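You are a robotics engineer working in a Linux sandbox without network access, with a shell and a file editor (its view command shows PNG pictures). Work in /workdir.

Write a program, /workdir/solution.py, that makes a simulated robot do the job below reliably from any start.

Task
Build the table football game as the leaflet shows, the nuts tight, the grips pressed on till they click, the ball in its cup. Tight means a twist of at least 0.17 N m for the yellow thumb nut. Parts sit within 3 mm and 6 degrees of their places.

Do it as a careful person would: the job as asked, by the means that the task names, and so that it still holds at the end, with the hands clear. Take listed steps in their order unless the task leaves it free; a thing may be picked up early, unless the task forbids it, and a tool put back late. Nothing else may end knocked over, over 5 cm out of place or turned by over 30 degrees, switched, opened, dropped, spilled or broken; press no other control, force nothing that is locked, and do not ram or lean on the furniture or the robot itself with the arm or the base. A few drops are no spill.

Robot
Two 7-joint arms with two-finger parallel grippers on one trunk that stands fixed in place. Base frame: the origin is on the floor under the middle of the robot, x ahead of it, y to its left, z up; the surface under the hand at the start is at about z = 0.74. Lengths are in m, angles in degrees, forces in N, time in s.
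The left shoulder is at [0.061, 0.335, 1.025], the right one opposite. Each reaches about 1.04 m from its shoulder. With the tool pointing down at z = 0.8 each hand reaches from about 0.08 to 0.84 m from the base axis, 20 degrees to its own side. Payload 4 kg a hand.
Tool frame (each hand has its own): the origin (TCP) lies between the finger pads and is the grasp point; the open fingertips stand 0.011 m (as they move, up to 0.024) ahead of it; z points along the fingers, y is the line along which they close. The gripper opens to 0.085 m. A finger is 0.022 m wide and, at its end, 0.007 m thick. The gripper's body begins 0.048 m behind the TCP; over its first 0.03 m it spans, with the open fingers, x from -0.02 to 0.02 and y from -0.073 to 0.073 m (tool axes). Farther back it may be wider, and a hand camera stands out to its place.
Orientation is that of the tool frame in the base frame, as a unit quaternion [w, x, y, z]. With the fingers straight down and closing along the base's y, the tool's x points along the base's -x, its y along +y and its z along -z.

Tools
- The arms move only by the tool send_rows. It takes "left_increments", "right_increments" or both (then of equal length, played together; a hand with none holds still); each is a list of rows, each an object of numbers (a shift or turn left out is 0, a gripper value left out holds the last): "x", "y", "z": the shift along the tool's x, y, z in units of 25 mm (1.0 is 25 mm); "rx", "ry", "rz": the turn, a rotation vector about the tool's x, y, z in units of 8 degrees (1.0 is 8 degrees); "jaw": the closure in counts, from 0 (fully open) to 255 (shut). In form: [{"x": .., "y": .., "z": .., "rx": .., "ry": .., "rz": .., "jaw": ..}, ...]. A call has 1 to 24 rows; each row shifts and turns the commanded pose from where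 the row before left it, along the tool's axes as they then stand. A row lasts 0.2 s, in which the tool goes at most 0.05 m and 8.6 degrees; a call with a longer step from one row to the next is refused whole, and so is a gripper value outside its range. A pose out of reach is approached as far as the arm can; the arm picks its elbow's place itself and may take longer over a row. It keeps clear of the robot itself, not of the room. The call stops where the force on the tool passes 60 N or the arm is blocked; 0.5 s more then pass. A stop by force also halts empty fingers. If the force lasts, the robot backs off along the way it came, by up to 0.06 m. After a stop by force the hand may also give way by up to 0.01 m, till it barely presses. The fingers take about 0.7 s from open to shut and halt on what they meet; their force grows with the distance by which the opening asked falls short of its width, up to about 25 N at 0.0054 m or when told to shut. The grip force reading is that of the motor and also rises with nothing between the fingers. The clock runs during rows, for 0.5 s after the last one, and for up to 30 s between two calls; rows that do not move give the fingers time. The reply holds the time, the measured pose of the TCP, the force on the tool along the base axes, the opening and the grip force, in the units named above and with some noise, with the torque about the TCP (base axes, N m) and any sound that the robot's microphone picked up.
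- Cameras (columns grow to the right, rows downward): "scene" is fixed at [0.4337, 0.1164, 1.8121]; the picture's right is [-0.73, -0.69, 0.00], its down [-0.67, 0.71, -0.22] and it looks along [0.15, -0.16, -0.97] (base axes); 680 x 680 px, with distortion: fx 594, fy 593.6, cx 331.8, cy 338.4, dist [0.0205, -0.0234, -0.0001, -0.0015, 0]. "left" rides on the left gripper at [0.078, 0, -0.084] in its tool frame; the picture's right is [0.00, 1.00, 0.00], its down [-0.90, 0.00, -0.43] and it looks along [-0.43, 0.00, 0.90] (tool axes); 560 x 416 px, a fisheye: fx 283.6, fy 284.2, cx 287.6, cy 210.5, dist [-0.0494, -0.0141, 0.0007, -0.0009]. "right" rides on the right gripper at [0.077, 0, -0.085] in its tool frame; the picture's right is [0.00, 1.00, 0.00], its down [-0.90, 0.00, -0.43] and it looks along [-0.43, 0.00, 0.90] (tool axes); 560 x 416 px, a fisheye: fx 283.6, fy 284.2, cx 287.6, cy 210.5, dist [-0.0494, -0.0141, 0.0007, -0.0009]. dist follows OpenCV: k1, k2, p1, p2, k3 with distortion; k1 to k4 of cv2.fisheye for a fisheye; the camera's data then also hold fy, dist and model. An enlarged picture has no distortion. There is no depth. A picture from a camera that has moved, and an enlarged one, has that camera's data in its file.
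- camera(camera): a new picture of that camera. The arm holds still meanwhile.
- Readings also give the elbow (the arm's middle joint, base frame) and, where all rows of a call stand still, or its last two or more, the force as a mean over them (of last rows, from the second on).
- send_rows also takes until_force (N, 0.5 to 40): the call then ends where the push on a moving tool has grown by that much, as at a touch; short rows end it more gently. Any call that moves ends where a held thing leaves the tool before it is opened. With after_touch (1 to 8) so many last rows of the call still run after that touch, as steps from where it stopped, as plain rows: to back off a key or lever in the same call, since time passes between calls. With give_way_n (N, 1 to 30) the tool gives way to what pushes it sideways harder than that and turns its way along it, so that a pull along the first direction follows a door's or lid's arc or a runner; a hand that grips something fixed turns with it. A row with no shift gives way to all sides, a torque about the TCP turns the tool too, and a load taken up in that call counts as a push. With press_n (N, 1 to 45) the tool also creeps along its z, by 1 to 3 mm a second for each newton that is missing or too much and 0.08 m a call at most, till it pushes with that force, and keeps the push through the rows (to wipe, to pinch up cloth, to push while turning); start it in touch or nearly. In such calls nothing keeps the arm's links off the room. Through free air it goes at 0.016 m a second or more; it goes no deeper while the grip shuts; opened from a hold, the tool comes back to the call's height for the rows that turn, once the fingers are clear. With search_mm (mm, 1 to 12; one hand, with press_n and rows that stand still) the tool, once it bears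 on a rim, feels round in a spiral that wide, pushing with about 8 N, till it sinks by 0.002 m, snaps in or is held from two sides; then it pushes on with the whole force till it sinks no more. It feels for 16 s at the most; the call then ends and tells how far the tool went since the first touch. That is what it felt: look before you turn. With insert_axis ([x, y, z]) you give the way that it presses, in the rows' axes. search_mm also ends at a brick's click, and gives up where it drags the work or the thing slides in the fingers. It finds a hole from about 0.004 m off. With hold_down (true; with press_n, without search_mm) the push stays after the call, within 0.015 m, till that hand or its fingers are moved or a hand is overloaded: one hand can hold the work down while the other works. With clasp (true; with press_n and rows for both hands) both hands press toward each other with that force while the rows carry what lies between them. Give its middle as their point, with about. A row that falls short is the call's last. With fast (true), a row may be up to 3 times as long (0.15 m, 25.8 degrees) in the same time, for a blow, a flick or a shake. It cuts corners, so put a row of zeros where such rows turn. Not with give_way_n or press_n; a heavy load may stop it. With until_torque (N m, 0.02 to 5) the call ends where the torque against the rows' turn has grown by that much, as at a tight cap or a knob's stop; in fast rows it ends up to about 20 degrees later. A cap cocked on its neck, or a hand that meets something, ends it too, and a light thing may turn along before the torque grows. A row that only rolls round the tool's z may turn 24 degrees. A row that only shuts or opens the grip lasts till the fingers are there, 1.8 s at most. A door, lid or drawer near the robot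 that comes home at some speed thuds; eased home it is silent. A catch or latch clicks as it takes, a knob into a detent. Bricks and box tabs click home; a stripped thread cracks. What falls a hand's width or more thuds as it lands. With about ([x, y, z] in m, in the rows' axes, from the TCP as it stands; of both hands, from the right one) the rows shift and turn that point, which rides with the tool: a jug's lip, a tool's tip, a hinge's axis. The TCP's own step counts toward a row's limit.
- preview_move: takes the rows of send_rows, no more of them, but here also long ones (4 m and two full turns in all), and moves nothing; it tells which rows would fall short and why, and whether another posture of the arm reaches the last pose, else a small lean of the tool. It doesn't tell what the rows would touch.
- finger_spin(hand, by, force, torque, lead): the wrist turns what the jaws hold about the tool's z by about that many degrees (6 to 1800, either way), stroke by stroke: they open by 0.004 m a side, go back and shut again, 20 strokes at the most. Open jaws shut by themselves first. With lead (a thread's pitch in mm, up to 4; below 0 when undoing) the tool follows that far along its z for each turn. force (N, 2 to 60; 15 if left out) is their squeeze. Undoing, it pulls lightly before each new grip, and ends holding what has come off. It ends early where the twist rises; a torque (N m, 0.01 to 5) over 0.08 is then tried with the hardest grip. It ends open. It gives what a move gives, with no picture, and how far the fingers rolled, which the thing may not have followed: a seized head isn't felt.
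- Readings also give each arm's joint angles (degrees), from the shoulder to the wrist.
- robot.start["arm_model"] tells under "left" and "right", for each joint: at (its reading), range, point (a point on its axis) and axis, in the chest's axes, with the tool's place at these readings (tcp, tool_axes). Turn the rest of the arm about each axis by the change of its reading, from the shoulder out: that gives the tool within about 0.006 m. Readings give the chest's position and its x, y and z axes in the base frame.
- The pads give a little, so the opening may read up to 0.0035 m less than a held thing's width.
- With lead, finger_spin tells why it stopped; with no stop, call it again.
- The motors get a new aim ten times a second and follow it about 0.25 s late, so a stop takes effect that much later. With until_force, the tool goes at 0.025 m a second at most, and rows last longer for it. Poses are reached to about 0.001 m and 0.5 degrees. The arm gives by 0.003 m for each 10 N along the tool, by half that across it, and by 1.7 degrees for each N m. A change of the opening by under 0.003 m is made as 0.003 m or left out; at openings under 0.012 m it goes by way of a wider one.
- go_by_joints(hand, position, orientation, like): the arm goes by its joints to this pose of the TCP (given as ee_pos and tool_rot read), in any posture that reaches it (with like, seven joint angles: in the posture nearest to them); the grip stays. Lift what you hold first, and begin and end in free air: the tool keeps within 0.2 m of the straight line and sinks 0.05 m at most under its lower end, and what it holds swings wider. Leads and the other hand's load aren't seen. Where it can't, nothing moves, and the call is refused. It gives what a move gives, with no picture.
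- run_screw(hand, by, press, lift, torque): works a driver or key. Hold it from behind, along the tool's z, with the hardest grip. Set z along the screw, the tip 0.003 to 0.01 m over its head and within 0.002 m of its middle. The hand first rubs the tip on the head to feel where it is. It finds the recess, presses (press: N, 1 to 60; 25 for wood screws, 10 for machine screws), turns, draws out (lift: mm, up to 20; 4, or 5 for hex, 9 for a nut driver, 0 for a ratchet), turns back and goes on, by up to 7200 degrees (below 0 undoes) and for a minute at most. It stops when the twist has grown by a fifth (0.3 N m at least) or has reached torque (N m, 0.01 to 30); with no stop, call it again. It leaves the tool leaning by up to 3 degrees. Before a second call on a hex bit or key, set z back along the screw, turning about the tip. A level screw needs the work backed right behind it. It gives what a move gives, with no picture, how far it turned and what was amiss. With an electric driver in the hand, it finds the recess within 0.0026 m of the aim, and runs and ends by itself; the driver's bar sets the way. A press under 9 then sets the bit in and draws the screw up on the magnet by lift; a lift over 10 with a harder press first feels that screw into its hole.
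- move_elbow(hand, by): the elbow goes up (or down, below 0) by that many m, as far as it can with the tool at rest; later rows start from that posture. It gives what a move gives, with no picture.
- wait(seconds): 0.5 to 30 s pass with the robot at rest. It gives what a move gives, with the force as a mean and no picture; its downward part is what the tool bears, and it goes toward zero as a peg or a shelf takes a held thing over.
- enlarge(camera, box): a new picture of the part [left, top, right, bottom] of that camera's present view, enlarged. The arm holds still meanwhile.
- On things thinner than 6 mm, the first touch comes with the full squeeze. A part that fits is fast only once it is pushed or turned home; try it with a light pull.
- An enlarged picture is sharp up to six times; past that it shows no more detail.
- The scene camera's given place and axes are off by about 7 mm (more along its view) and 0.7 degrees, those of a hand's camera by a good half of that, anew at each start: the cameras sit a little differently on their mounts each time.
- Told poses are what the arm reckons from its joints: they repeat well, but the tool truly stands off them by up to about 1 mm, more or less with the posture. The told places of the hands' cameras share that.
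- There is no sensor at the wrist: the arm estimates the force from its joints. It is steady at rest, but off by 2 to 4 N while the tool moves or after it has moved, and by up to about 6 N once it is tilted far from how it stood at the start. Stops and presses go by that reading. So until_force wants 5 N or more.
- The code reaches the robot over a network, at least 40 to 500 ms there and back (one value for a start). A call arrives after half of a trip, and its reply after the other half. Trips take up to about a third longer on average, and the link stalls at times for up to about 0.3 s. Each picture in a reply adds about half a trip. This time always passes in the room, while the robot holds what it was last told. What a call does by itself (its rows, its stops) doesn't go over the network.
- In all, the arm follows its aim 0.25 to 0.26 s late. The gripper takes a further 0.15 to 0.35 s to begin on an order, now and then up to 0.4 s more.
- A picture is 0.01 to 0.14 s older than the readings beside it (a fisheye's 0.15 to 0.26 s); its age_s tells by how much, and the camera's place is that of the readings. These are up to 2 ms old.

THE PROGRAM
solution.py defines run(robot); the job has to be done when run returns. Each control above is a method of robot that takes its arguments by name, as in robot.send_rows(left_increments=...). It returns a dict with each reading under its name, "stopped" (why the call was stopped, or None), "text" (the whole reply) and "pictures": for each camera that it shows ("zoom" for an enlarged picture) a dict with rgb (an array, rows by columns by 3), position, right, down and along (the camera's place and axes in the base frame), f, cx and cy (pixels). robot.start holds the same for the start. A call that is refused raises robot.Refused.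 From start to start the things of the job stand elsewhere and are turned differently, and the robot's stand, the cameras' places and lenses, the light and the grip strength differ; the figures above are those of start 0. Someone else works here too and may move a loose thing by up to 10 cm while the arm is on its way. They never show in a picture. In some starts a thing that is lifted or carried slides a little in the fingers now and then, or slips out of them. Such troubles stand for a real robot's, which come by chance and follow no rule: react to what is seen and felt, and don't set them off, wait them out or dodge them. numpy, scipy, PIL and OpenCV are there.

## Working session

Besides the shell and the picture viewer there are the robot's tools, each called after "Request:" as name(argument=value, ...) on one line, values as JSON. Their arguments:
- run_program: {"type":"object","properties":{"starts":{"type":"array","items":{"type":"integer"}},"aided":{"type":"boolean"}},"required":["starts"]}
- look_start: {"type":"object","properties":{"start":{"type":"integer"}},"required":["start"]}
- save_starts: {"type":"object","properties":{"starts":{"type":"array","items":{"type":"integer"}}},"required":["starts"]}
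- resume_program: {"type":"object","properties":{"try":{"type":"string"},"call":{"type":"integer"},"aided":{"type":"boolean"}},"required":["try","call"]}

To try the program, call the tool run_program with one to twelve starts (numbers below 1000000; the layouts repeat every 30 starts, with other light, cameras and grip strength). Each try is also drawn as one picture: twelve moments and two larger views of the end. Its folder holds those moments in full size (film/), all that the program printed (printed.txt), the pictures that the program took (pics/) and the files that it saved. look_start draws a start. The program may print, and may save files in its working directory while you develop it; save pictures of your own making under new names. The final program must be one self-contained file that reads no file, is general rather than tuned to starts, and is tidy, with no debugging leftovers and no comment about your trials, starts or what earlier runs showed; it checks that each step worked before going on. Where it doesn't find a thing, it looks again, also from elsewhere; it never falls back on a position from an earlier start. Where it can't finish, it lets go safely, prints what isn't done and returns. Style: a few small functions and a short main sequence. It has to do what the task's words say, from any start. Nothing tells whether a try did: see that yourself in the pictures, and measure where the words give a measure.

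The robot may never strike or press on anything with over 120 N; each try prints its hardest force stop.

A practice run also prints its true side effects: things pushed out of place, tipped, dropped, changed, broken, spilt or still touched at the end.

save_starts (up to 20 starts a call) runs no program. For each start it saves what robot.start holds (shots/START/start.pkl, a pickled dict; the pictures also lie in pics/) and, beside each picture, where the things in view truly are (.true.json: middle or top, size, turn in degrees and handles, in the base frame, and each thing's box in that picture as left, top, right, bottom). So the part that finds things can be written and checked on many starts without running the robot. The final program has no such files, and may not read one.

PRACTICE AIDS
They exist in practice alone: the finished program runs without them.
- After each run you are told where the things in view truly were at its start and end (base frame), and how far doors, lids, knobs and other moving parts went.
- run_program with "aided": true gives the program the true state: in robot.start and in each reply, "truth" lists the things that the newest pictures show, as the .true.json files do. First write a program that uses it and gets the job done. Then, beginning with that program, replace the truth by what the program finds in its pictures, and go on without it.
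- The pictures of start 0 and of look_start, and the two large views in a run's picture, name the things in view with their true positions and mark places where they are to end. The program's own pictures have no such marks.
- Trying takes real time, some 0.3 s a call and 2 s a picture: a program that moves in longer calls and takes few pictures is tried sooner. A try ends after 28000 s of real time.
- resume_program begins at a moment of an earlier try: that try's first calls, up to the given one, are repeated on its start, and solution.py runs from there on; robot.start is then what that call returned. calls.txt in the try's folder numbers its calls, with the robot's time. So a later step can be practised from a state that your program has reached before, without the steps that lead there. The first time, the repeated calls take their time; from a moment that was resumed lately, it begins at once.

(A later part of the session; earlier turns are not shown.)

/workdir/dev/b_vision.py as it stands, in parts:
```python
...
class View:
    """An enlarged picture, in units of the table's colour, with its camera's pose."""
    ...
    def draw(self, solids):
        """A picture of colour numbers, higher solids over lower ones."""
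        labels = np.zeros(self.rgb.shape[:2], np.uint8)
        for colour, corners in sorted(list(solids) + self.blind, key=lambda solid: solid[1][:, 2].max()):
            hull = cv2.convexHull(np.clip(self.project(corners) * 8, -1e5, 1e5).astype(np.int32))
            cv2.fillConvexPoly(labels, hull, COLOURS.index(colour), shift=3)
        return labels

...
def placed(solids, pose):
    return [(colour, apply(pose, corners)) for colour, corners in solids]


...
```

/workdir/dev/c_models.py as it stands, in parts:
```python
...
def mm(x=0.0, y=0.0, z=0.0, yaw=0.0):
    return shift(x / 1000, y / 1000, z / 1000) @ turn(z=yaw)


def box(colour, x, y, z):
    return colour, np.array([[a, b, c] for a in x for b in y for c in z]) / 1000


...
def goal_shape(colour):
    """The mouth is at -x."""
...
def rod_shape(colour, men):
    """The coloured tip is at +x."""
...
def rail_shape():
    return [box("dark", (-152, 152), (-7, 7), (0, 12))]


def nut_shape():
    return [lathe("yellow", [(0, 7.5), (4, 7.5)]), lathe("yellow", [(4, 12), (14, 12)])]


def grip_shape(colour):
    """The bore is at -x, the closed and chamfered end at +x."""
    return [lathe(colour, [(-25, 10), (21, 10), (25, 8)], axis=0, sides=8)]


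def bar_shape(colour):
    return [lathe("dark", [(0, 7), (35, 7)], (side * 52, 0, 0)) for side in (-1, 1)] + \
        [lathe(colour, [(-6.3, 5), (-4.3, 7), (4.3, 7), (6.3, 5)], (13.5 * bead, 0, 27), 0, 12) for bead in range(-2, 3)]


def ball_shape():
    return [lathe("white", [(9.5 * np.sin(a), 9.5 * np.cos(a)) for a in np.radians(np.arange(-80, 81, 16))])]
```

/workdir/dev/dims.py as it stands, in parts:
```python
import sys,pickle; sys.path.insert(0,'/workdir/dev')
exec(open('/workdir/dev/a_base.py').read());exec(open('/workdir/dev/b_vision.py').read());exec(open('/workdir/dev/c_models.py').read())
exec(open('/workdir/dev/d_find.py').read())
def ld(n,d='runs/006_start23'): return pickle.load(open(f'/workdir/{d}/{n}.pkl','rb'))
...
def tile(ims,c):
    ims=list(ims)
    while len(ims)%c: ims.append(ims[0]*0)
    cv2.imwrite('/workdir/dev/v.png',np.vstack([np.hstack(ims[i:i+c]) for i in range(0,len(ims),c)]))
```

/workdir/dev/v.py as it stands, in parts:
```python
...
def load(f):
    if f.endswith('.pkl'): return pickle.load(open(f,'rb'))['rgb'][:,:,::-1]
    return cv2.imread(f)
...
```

View /workdir/dev/v.png

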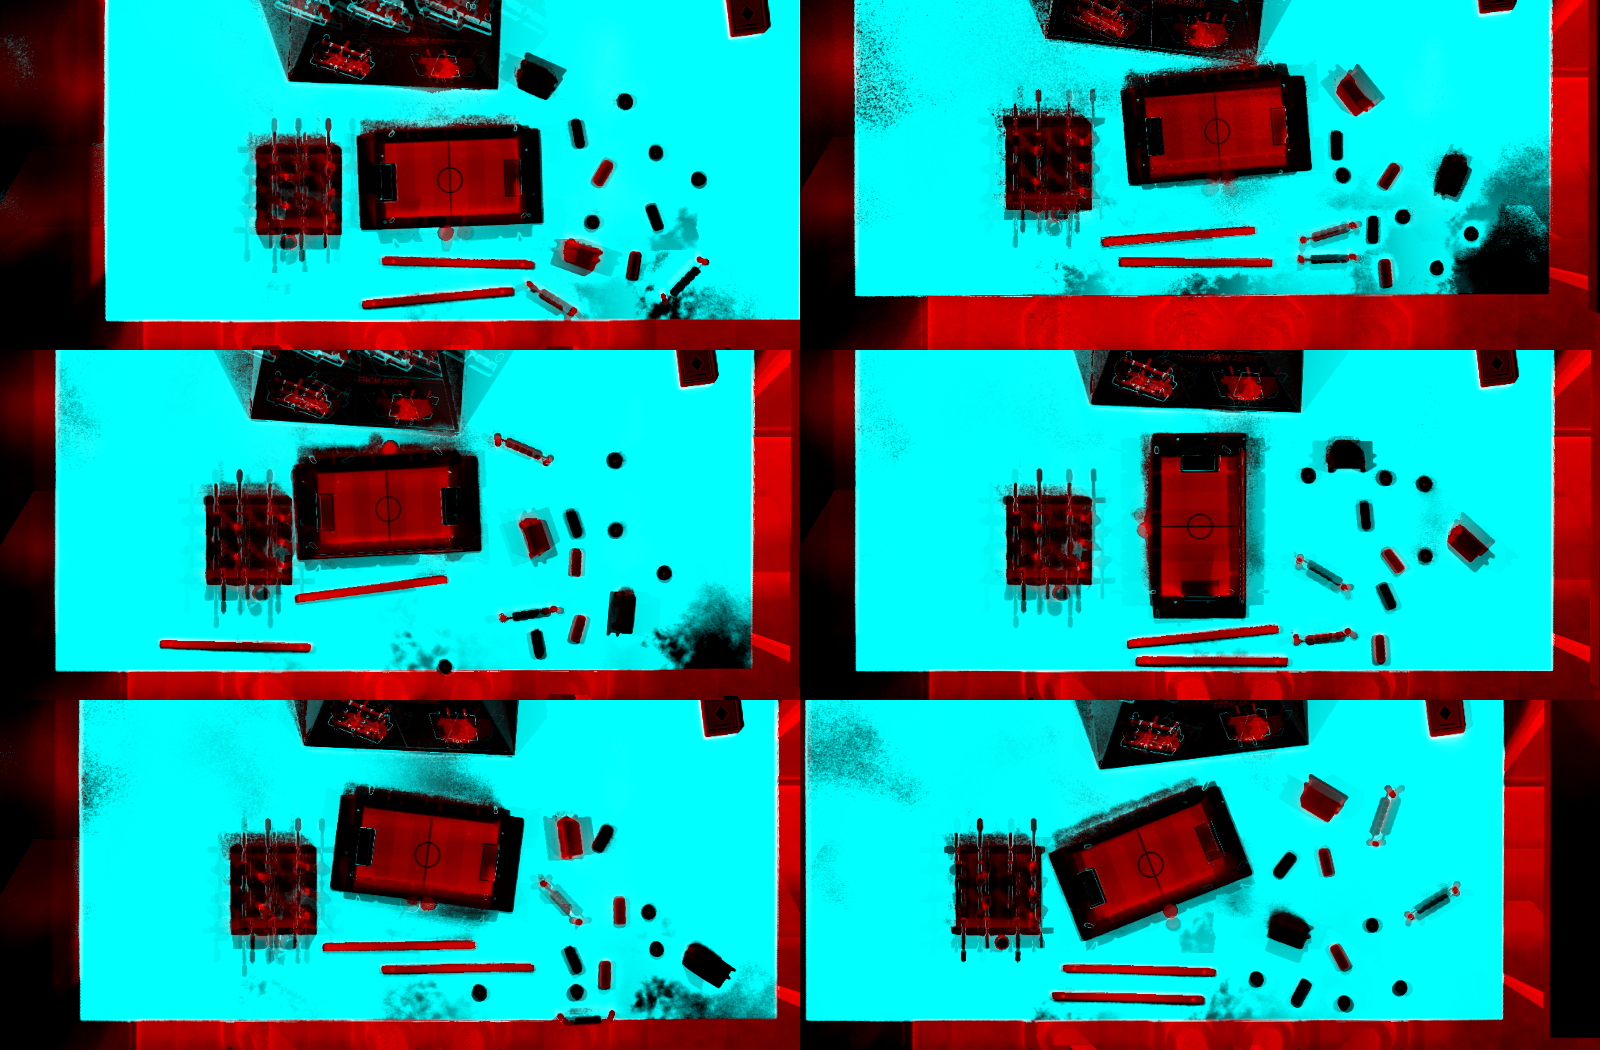

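```bash
cd /workdir && python3 - <<'E'
import pickle
s=pickle.load(open('shots/0/start.pkl','rb'))
print(s['arm_model']['left']['range'],s['arm_model']['right']['range'],list(s.keys()))
E
cat >> dev/c_models.py <<'E'


def fingertip(opening):
    """How far the fingertips stand ahead of the TCP (mm)."""
    return 24.3 - 57.15 * (1 - np.sqrt(1 - (opening / 114.3 - 0.0976) ** 2))


def hand_shape(opening):
    """The gripper and its camera in the tool frame."""
    tip, face = fingertip(opening), opening / 2
    solids = [box("hidden", (-40, 40), (-45, 45), (-120, -55)), box("hidden", (40, 100), (-25, 25), (-120, -90))]
    for side in (-1, 1):
        for width, corners in ((11, ((face, tip), (face + 7, tip), (face + 13, tip - 28), (face, tip - 38))),
                               (14, ((face + 13, tip - 28), (face + 32, tip - 46), (face + 2, tip - 46), (face + 2, tip - 36))),
                               (20, ((face + 32, tip - 46), (face + 2, tip - 42), (8, -55), (66 + face / 6, -55)))):
            solids.append(("hidden", np.array([[x, side * y, z] for x in (-width, width) for y, z in corners]) / 1000))
    return solids


def hand_points(opening):
    """Points spread over the gripper, for finding how near it comes to things."""
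    parts = np.linspace(0, 1, 7)[:, None, None, None]
    return np.vstack([(parts * corners[:, None] + (1 - parts) * corners).reshape(-1, 3) for _, corners in hand_shape(opening)])


class Part:
    """A thing on the table.

    rest: the height of its origin when it lies there; period: the turn after which it looks alike;
    pinches: (point, way of the pads, width, how far the fingertips reach past the point);
    seats: where it may end, in the cabinet's frame.
    """

    def __init__(self, name, shape, rest=0.0, period=360, pinches=(), seats=(), side="right"):
        self.name, self.kind, self.shape, self.side = name, name.split()[-1], shape, side
        self.rest, self.period, self.pinches, self.seats = rest / 1000, period, pinches, seats
        self.pose, self.seat = None, None

    def solids(self):
        return [] if self.pose is None else placed(self.shape, self.pose)


def kit():
    """The game's parts in the order in which the leaflet mounts them."""
    ends = {"red": (-1, 180), "blue": (1, 0)}
    rods = [("red", "defence", -97.5), ("blue", "attack", -32.5), ("red", "attack", 32.5), ("blue", "defence", 97.5)]
    parts = [Part(f"{colour} goal", goal_shape(colour), seats=[mm(157.5 * end, 0, 12, yaw)],
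                  pinches=[((12, 0, 42), 0, 61, 12), ((-11.5, 0, 42), 0, 74, 12),
                           ((0, 24, 42), 90, 42, 12), ((0, -24, 42), 90, 42, 12)]) for colour, (end, yaw) in ends.items()]
    for colour, role, x in rods:
        men, holds = ((-48, 0, 48), (24, -24)) if role == "attack" else ((-30, 30), (0,))
        parts.append(Part(f"{colour} {role} rod", rod_shape(colour, men), 55.5, side="left",
                          pinches=[((hold, 0, 0), 0, 6, 7) for hold in holds], seats=[mm(x, 0, ROD, 90 * ends[colour][0])]))
    parts += [Part("top rail", rail_shape(), period=180, side="left", seats=[mm(0, y, 64) for y in (-86, 86)],
                   pinches=[((x, 0, 6), 0, 14, 4) for x in (-60, 60)]) for _ in range(2)]
    parts += [Part("thumb nut", nut_shape(), period=30, pinches=[((0, 0, 9), 0, 24, 4.5)],
                   seats=[mm(x, y, 76) for x in (-130, 130) for y in (-86, 86)]) for _ in range(4)]
    parts += [Part(f"{colour} grip", grip_shape(colour), 9.25, pinches=[((4, 0, 0), 0, 18.5, 6)],
                   seats=[mm(x, 142 * end, ROD, 90 * end) for team, _, x in rods if team == colour])
              for colour, (end, _) in ends.items() for _ in range(2)]
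    parts += [Part(f"{colour} score bar", bar_shape(colour), period=180, pinches=[((0, 0, 27), 0, 14, 7)],
                   seats=[mm(146 * end, 0, 64, 90)]) for colour, (end, _) in ends.items()]
    return parts + [Part("small ball", ball_shape(), 55.5, 30, [((0, 0, 0), 0, 19, 0.5)], [mm(0, -108, 55.5)], "left")]


ROD = 56.0
E
cat > dev/build.sh <<'E'
#!/bin/bash
cd /workdir/dev && cat a_base.py b_vision.py c_models.py d_find.py e_shop.py f_steps.py "$@" > ../solution.py && python3 -m py_compile ../solution.py
E
chmod +x dev/build.sh
cat > dev/d10.py <<'E'
exec(open('/workdir/dev/dims.py').read())
import glob
ML=pickle.load(open('dev/mountL23.pkl','rb'))
seen={}
for f in sorted(glob.glob('runs/00[4-7]*/*.pkl')):
    p=pickle.load(open(f,'rb'))
    if 'opening' in p and p['rgb'].shape[0]==560: seen.setdefault((round(p['opening'],2),round(p['f']/100)),[]).append(f)
for k,v in seen.items(): print(k,len(v),v[0])
E
python3 dev/d10.py
```

```text
[[-175.0, 175.0], [-126.0, 126.0], [-175.0, 175.0], [2.0, 145.0], [-175.0, 175.0], [-117.0, 117.0], [-175.0, 175.0]] [[-175.0, 175.0], [-126.0, 126.0], [-175.0, 175.0], [2.0, 145.0], [-175.0, 175.0], [-117.0, 117.0], [-175.0, 175.0]] ['stopped', 'text', 'time_s', 'left_ee_pos', 'left_tool_rot', 'left_force', 'left_torque', 'left_opening', 'left_grasp_force', 'left_joint angles', 'left_elbow', 'right_ee_pos', 'right_tool_rot', 'right_force', 'right_torque', 'right_opening', 'right_grasp_force', 'right_joint angles', 'right_elbow', 'chest position', 'chest axes', 'pictures', 'arm_model']
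(0.09, 3) 8 runs/005_start1/a1.pkl
(0.09, 1) 1 runs/005_start1/a2.pkl
(0.09, 8) 3 runs/005_start1/a3.pkl
(0.05, 3) 1 runs/005_start1/j100.pkl
(0.04, 3) 1 runs/005_start1/j150.pkl
(0.02, 3) 1 runs/005_start1/j200.pkl
(0.01, 3) 1 runs/005_start1/j230.pkl
(0.0, 3) 1 runs/005_start1/j255.pkl
(0.07, 3) 1 runs/005_start1/j50.pkl
(0.09, 5) 9 runs/006_start23/bar0.pkl
(0.09, 6) 2 runs/006_start23/bar3.pkl
(0.09, 7) 5 runs/006_start23/bar4.pkl
(0.09, 4) 2 runs/006_start23/bar5.pkl
(0.09, 2) 19 runs/006_start23/cab0.pkl
(0.09, 9) 3 runs/006_start23/goal3.pkl
(0.09, 11) 3 runs/006_start23/grip0.pkl
(0.09, 13) 1 runs/006_start23/grip3.pkl
(0.09, 14) 1 runs/006_start23/grip4.pkl
(0.09, 10) 1 runs/006_start23/grip5.pkl
(0.09, 12) 3 runs/006_start23/side0.pkl
(0.08, 2) 8 runs/007_start23/left_c0.pkl
(0.01, 5) 2 runs/007_start23/left_f12.pkl
(0.02, 5) 2 runs/007_start23/left_f25.pkl
(0.06, 5) 2 runs/007_start23/left_f60.pkl
(0.01, 13) 2 runs/007_start23/left_g12.pkl
(0.02, 13) 2 runs/007_start23/left_g25.pkl
(0.06, 14) 2 runs/007_start23/left_g60.pkl
```

```bash
cd /workdir && cat > dev/d10.py <<'E'
exec(open('/workdir/dev/dims.py').read())
ML=pickle.load(open('dev/mountL23.pkl','rb'))
ims=[]
for n in ('left_c0','left_f12','left_f25','left_f60','left_g12','left_g25'):
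    p=ld(n,'runs/007_start23');v=View(p,np.array([1,1,1]),ML,placed(hand_shape(p['opening']*1000),p['tool']))
    im=(np.clip(p['rgb']/255,0,1)**0.6*255).astype('u1')[:,:,::-1].copy();c,_=cv2.findContours((v.draw([])>0).astype('u1'),cv2.RETR_LIST,cv2.CHAIN_APPROX_NONE);cv2.drawContours(im,c,-1,(255,0,255),1)
    ims.append(cv2.resize(im,(450,450),interpolation=cv2.INTER_AREA));print(p['f'],p['cx'],p['cy'])
tile(ims,3)
E
python3 dev/d10.py; grep -n "f'{a.side}_f\|_f{" -r dev/e*.py | head
```

```text
dev/e3.py:16:            snap(a,f'{a.side}_f{int(o*1000)}',[170,170,410,400])Traceback (most recent call last):
  File "/workdir/dev/d10.py", line 5, in <module>
    p=ld(n,'runs/007_start23');v=View(p,np.array([1,1,1]),ML,placed(hand_shape(p['opening']*1000),p['tool']))
                                 ~~~~^^^^^^^^^^^^^^^^^^^^^^^^^^^^^^^^^^^^^^^^^^^^^^^^^^^^^^^^^^^^^^^^^^^^^^^^
  File "<string>", line 37, in __init__
    return _quantile_unchecked(
        a, q, axis, out, overwrite_input, method, keepdims, weights)
    return _ureduce(a,
                    func=_quantile_ureduce_func,
    ...<5 lines>...
                    overwrite_input=overwrite_input,
                    method=method)
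    r = func(a, **kwargs)
    result = _quantile(arr,
                       quantiles=q,
    ...<2 lines>...
                       out=out,
                       weights=wgt)
    slices_having_nans = np.isnan(arr[-1, ...])
                                  ~~~^^^^^^^^^
IndexError: index -1 is out of bounds for axis 0 with size 0
```

View /workdir/dev/v.png

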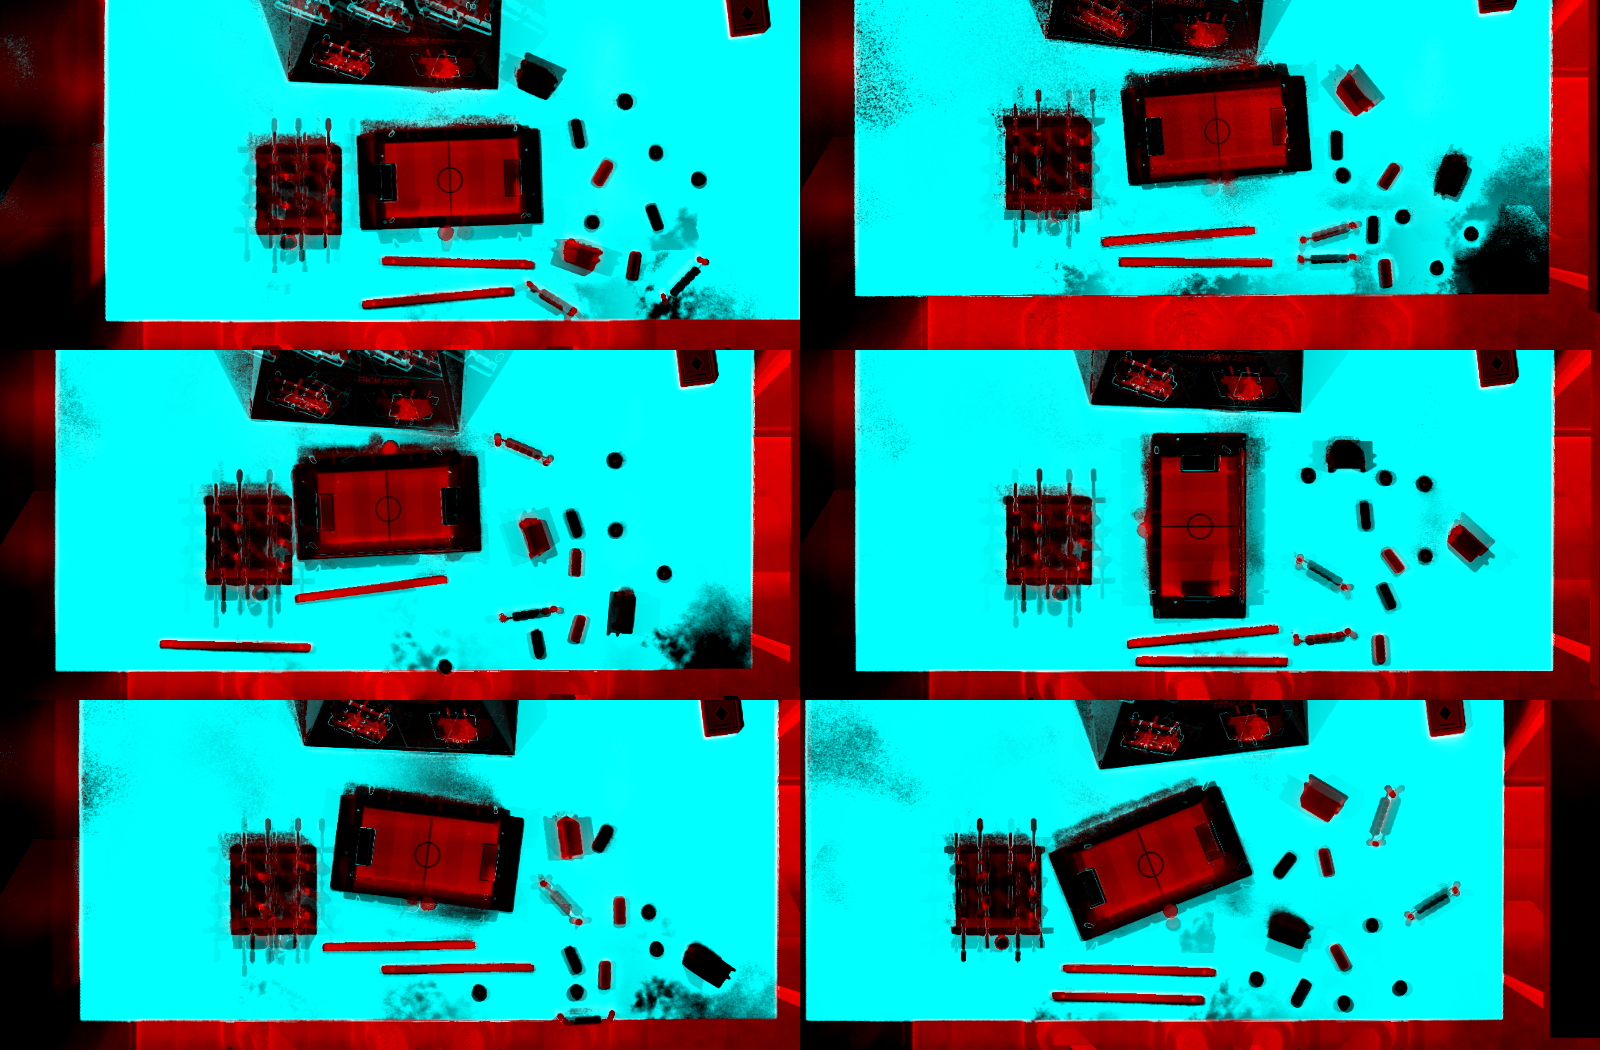

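```bash
cd /workdir && python3 - <<'E'
p='/workdir/dev/c_models.py';s=open(p).read()
s=s.replace('''    """The gripper and its camera in the tool frame."""''','''    """The gripper in the tool frame."""''')
s=s.replace('''(-120, -55)), box("hidden", (40, 100), (-25, 25), (-120, -90))]''','''(-120, -55))]''')
s=s.replace('''    return np.vstack([(parts * corners[:, None] + (1 - parts) * corners).reshape(-1, 3) for _, corners in hand_shape(opening)])''','''    solids = hand_shape(opening) + [box("hidden", (40, 100), (-25, 25), (-110, -70))]
    return np.vstack([(parts * corners[:, None] + (1 - parts) * corners).reshape(-1, 3) for _, corners in solids])''')
s=s.replace('"""Points spread over the gripper, for','"""Points spread over the gripper and its camera, for')
open(p,'w').write(s)
E
python3 dev/d10.py
```

```text
220.3 302.8 335.1
485.2 273.0 95.9
485.2 273.0 95.9
485.2 273.0 95.9
1292.2 280.1 73.9
1292.2 280.1 73.9
```

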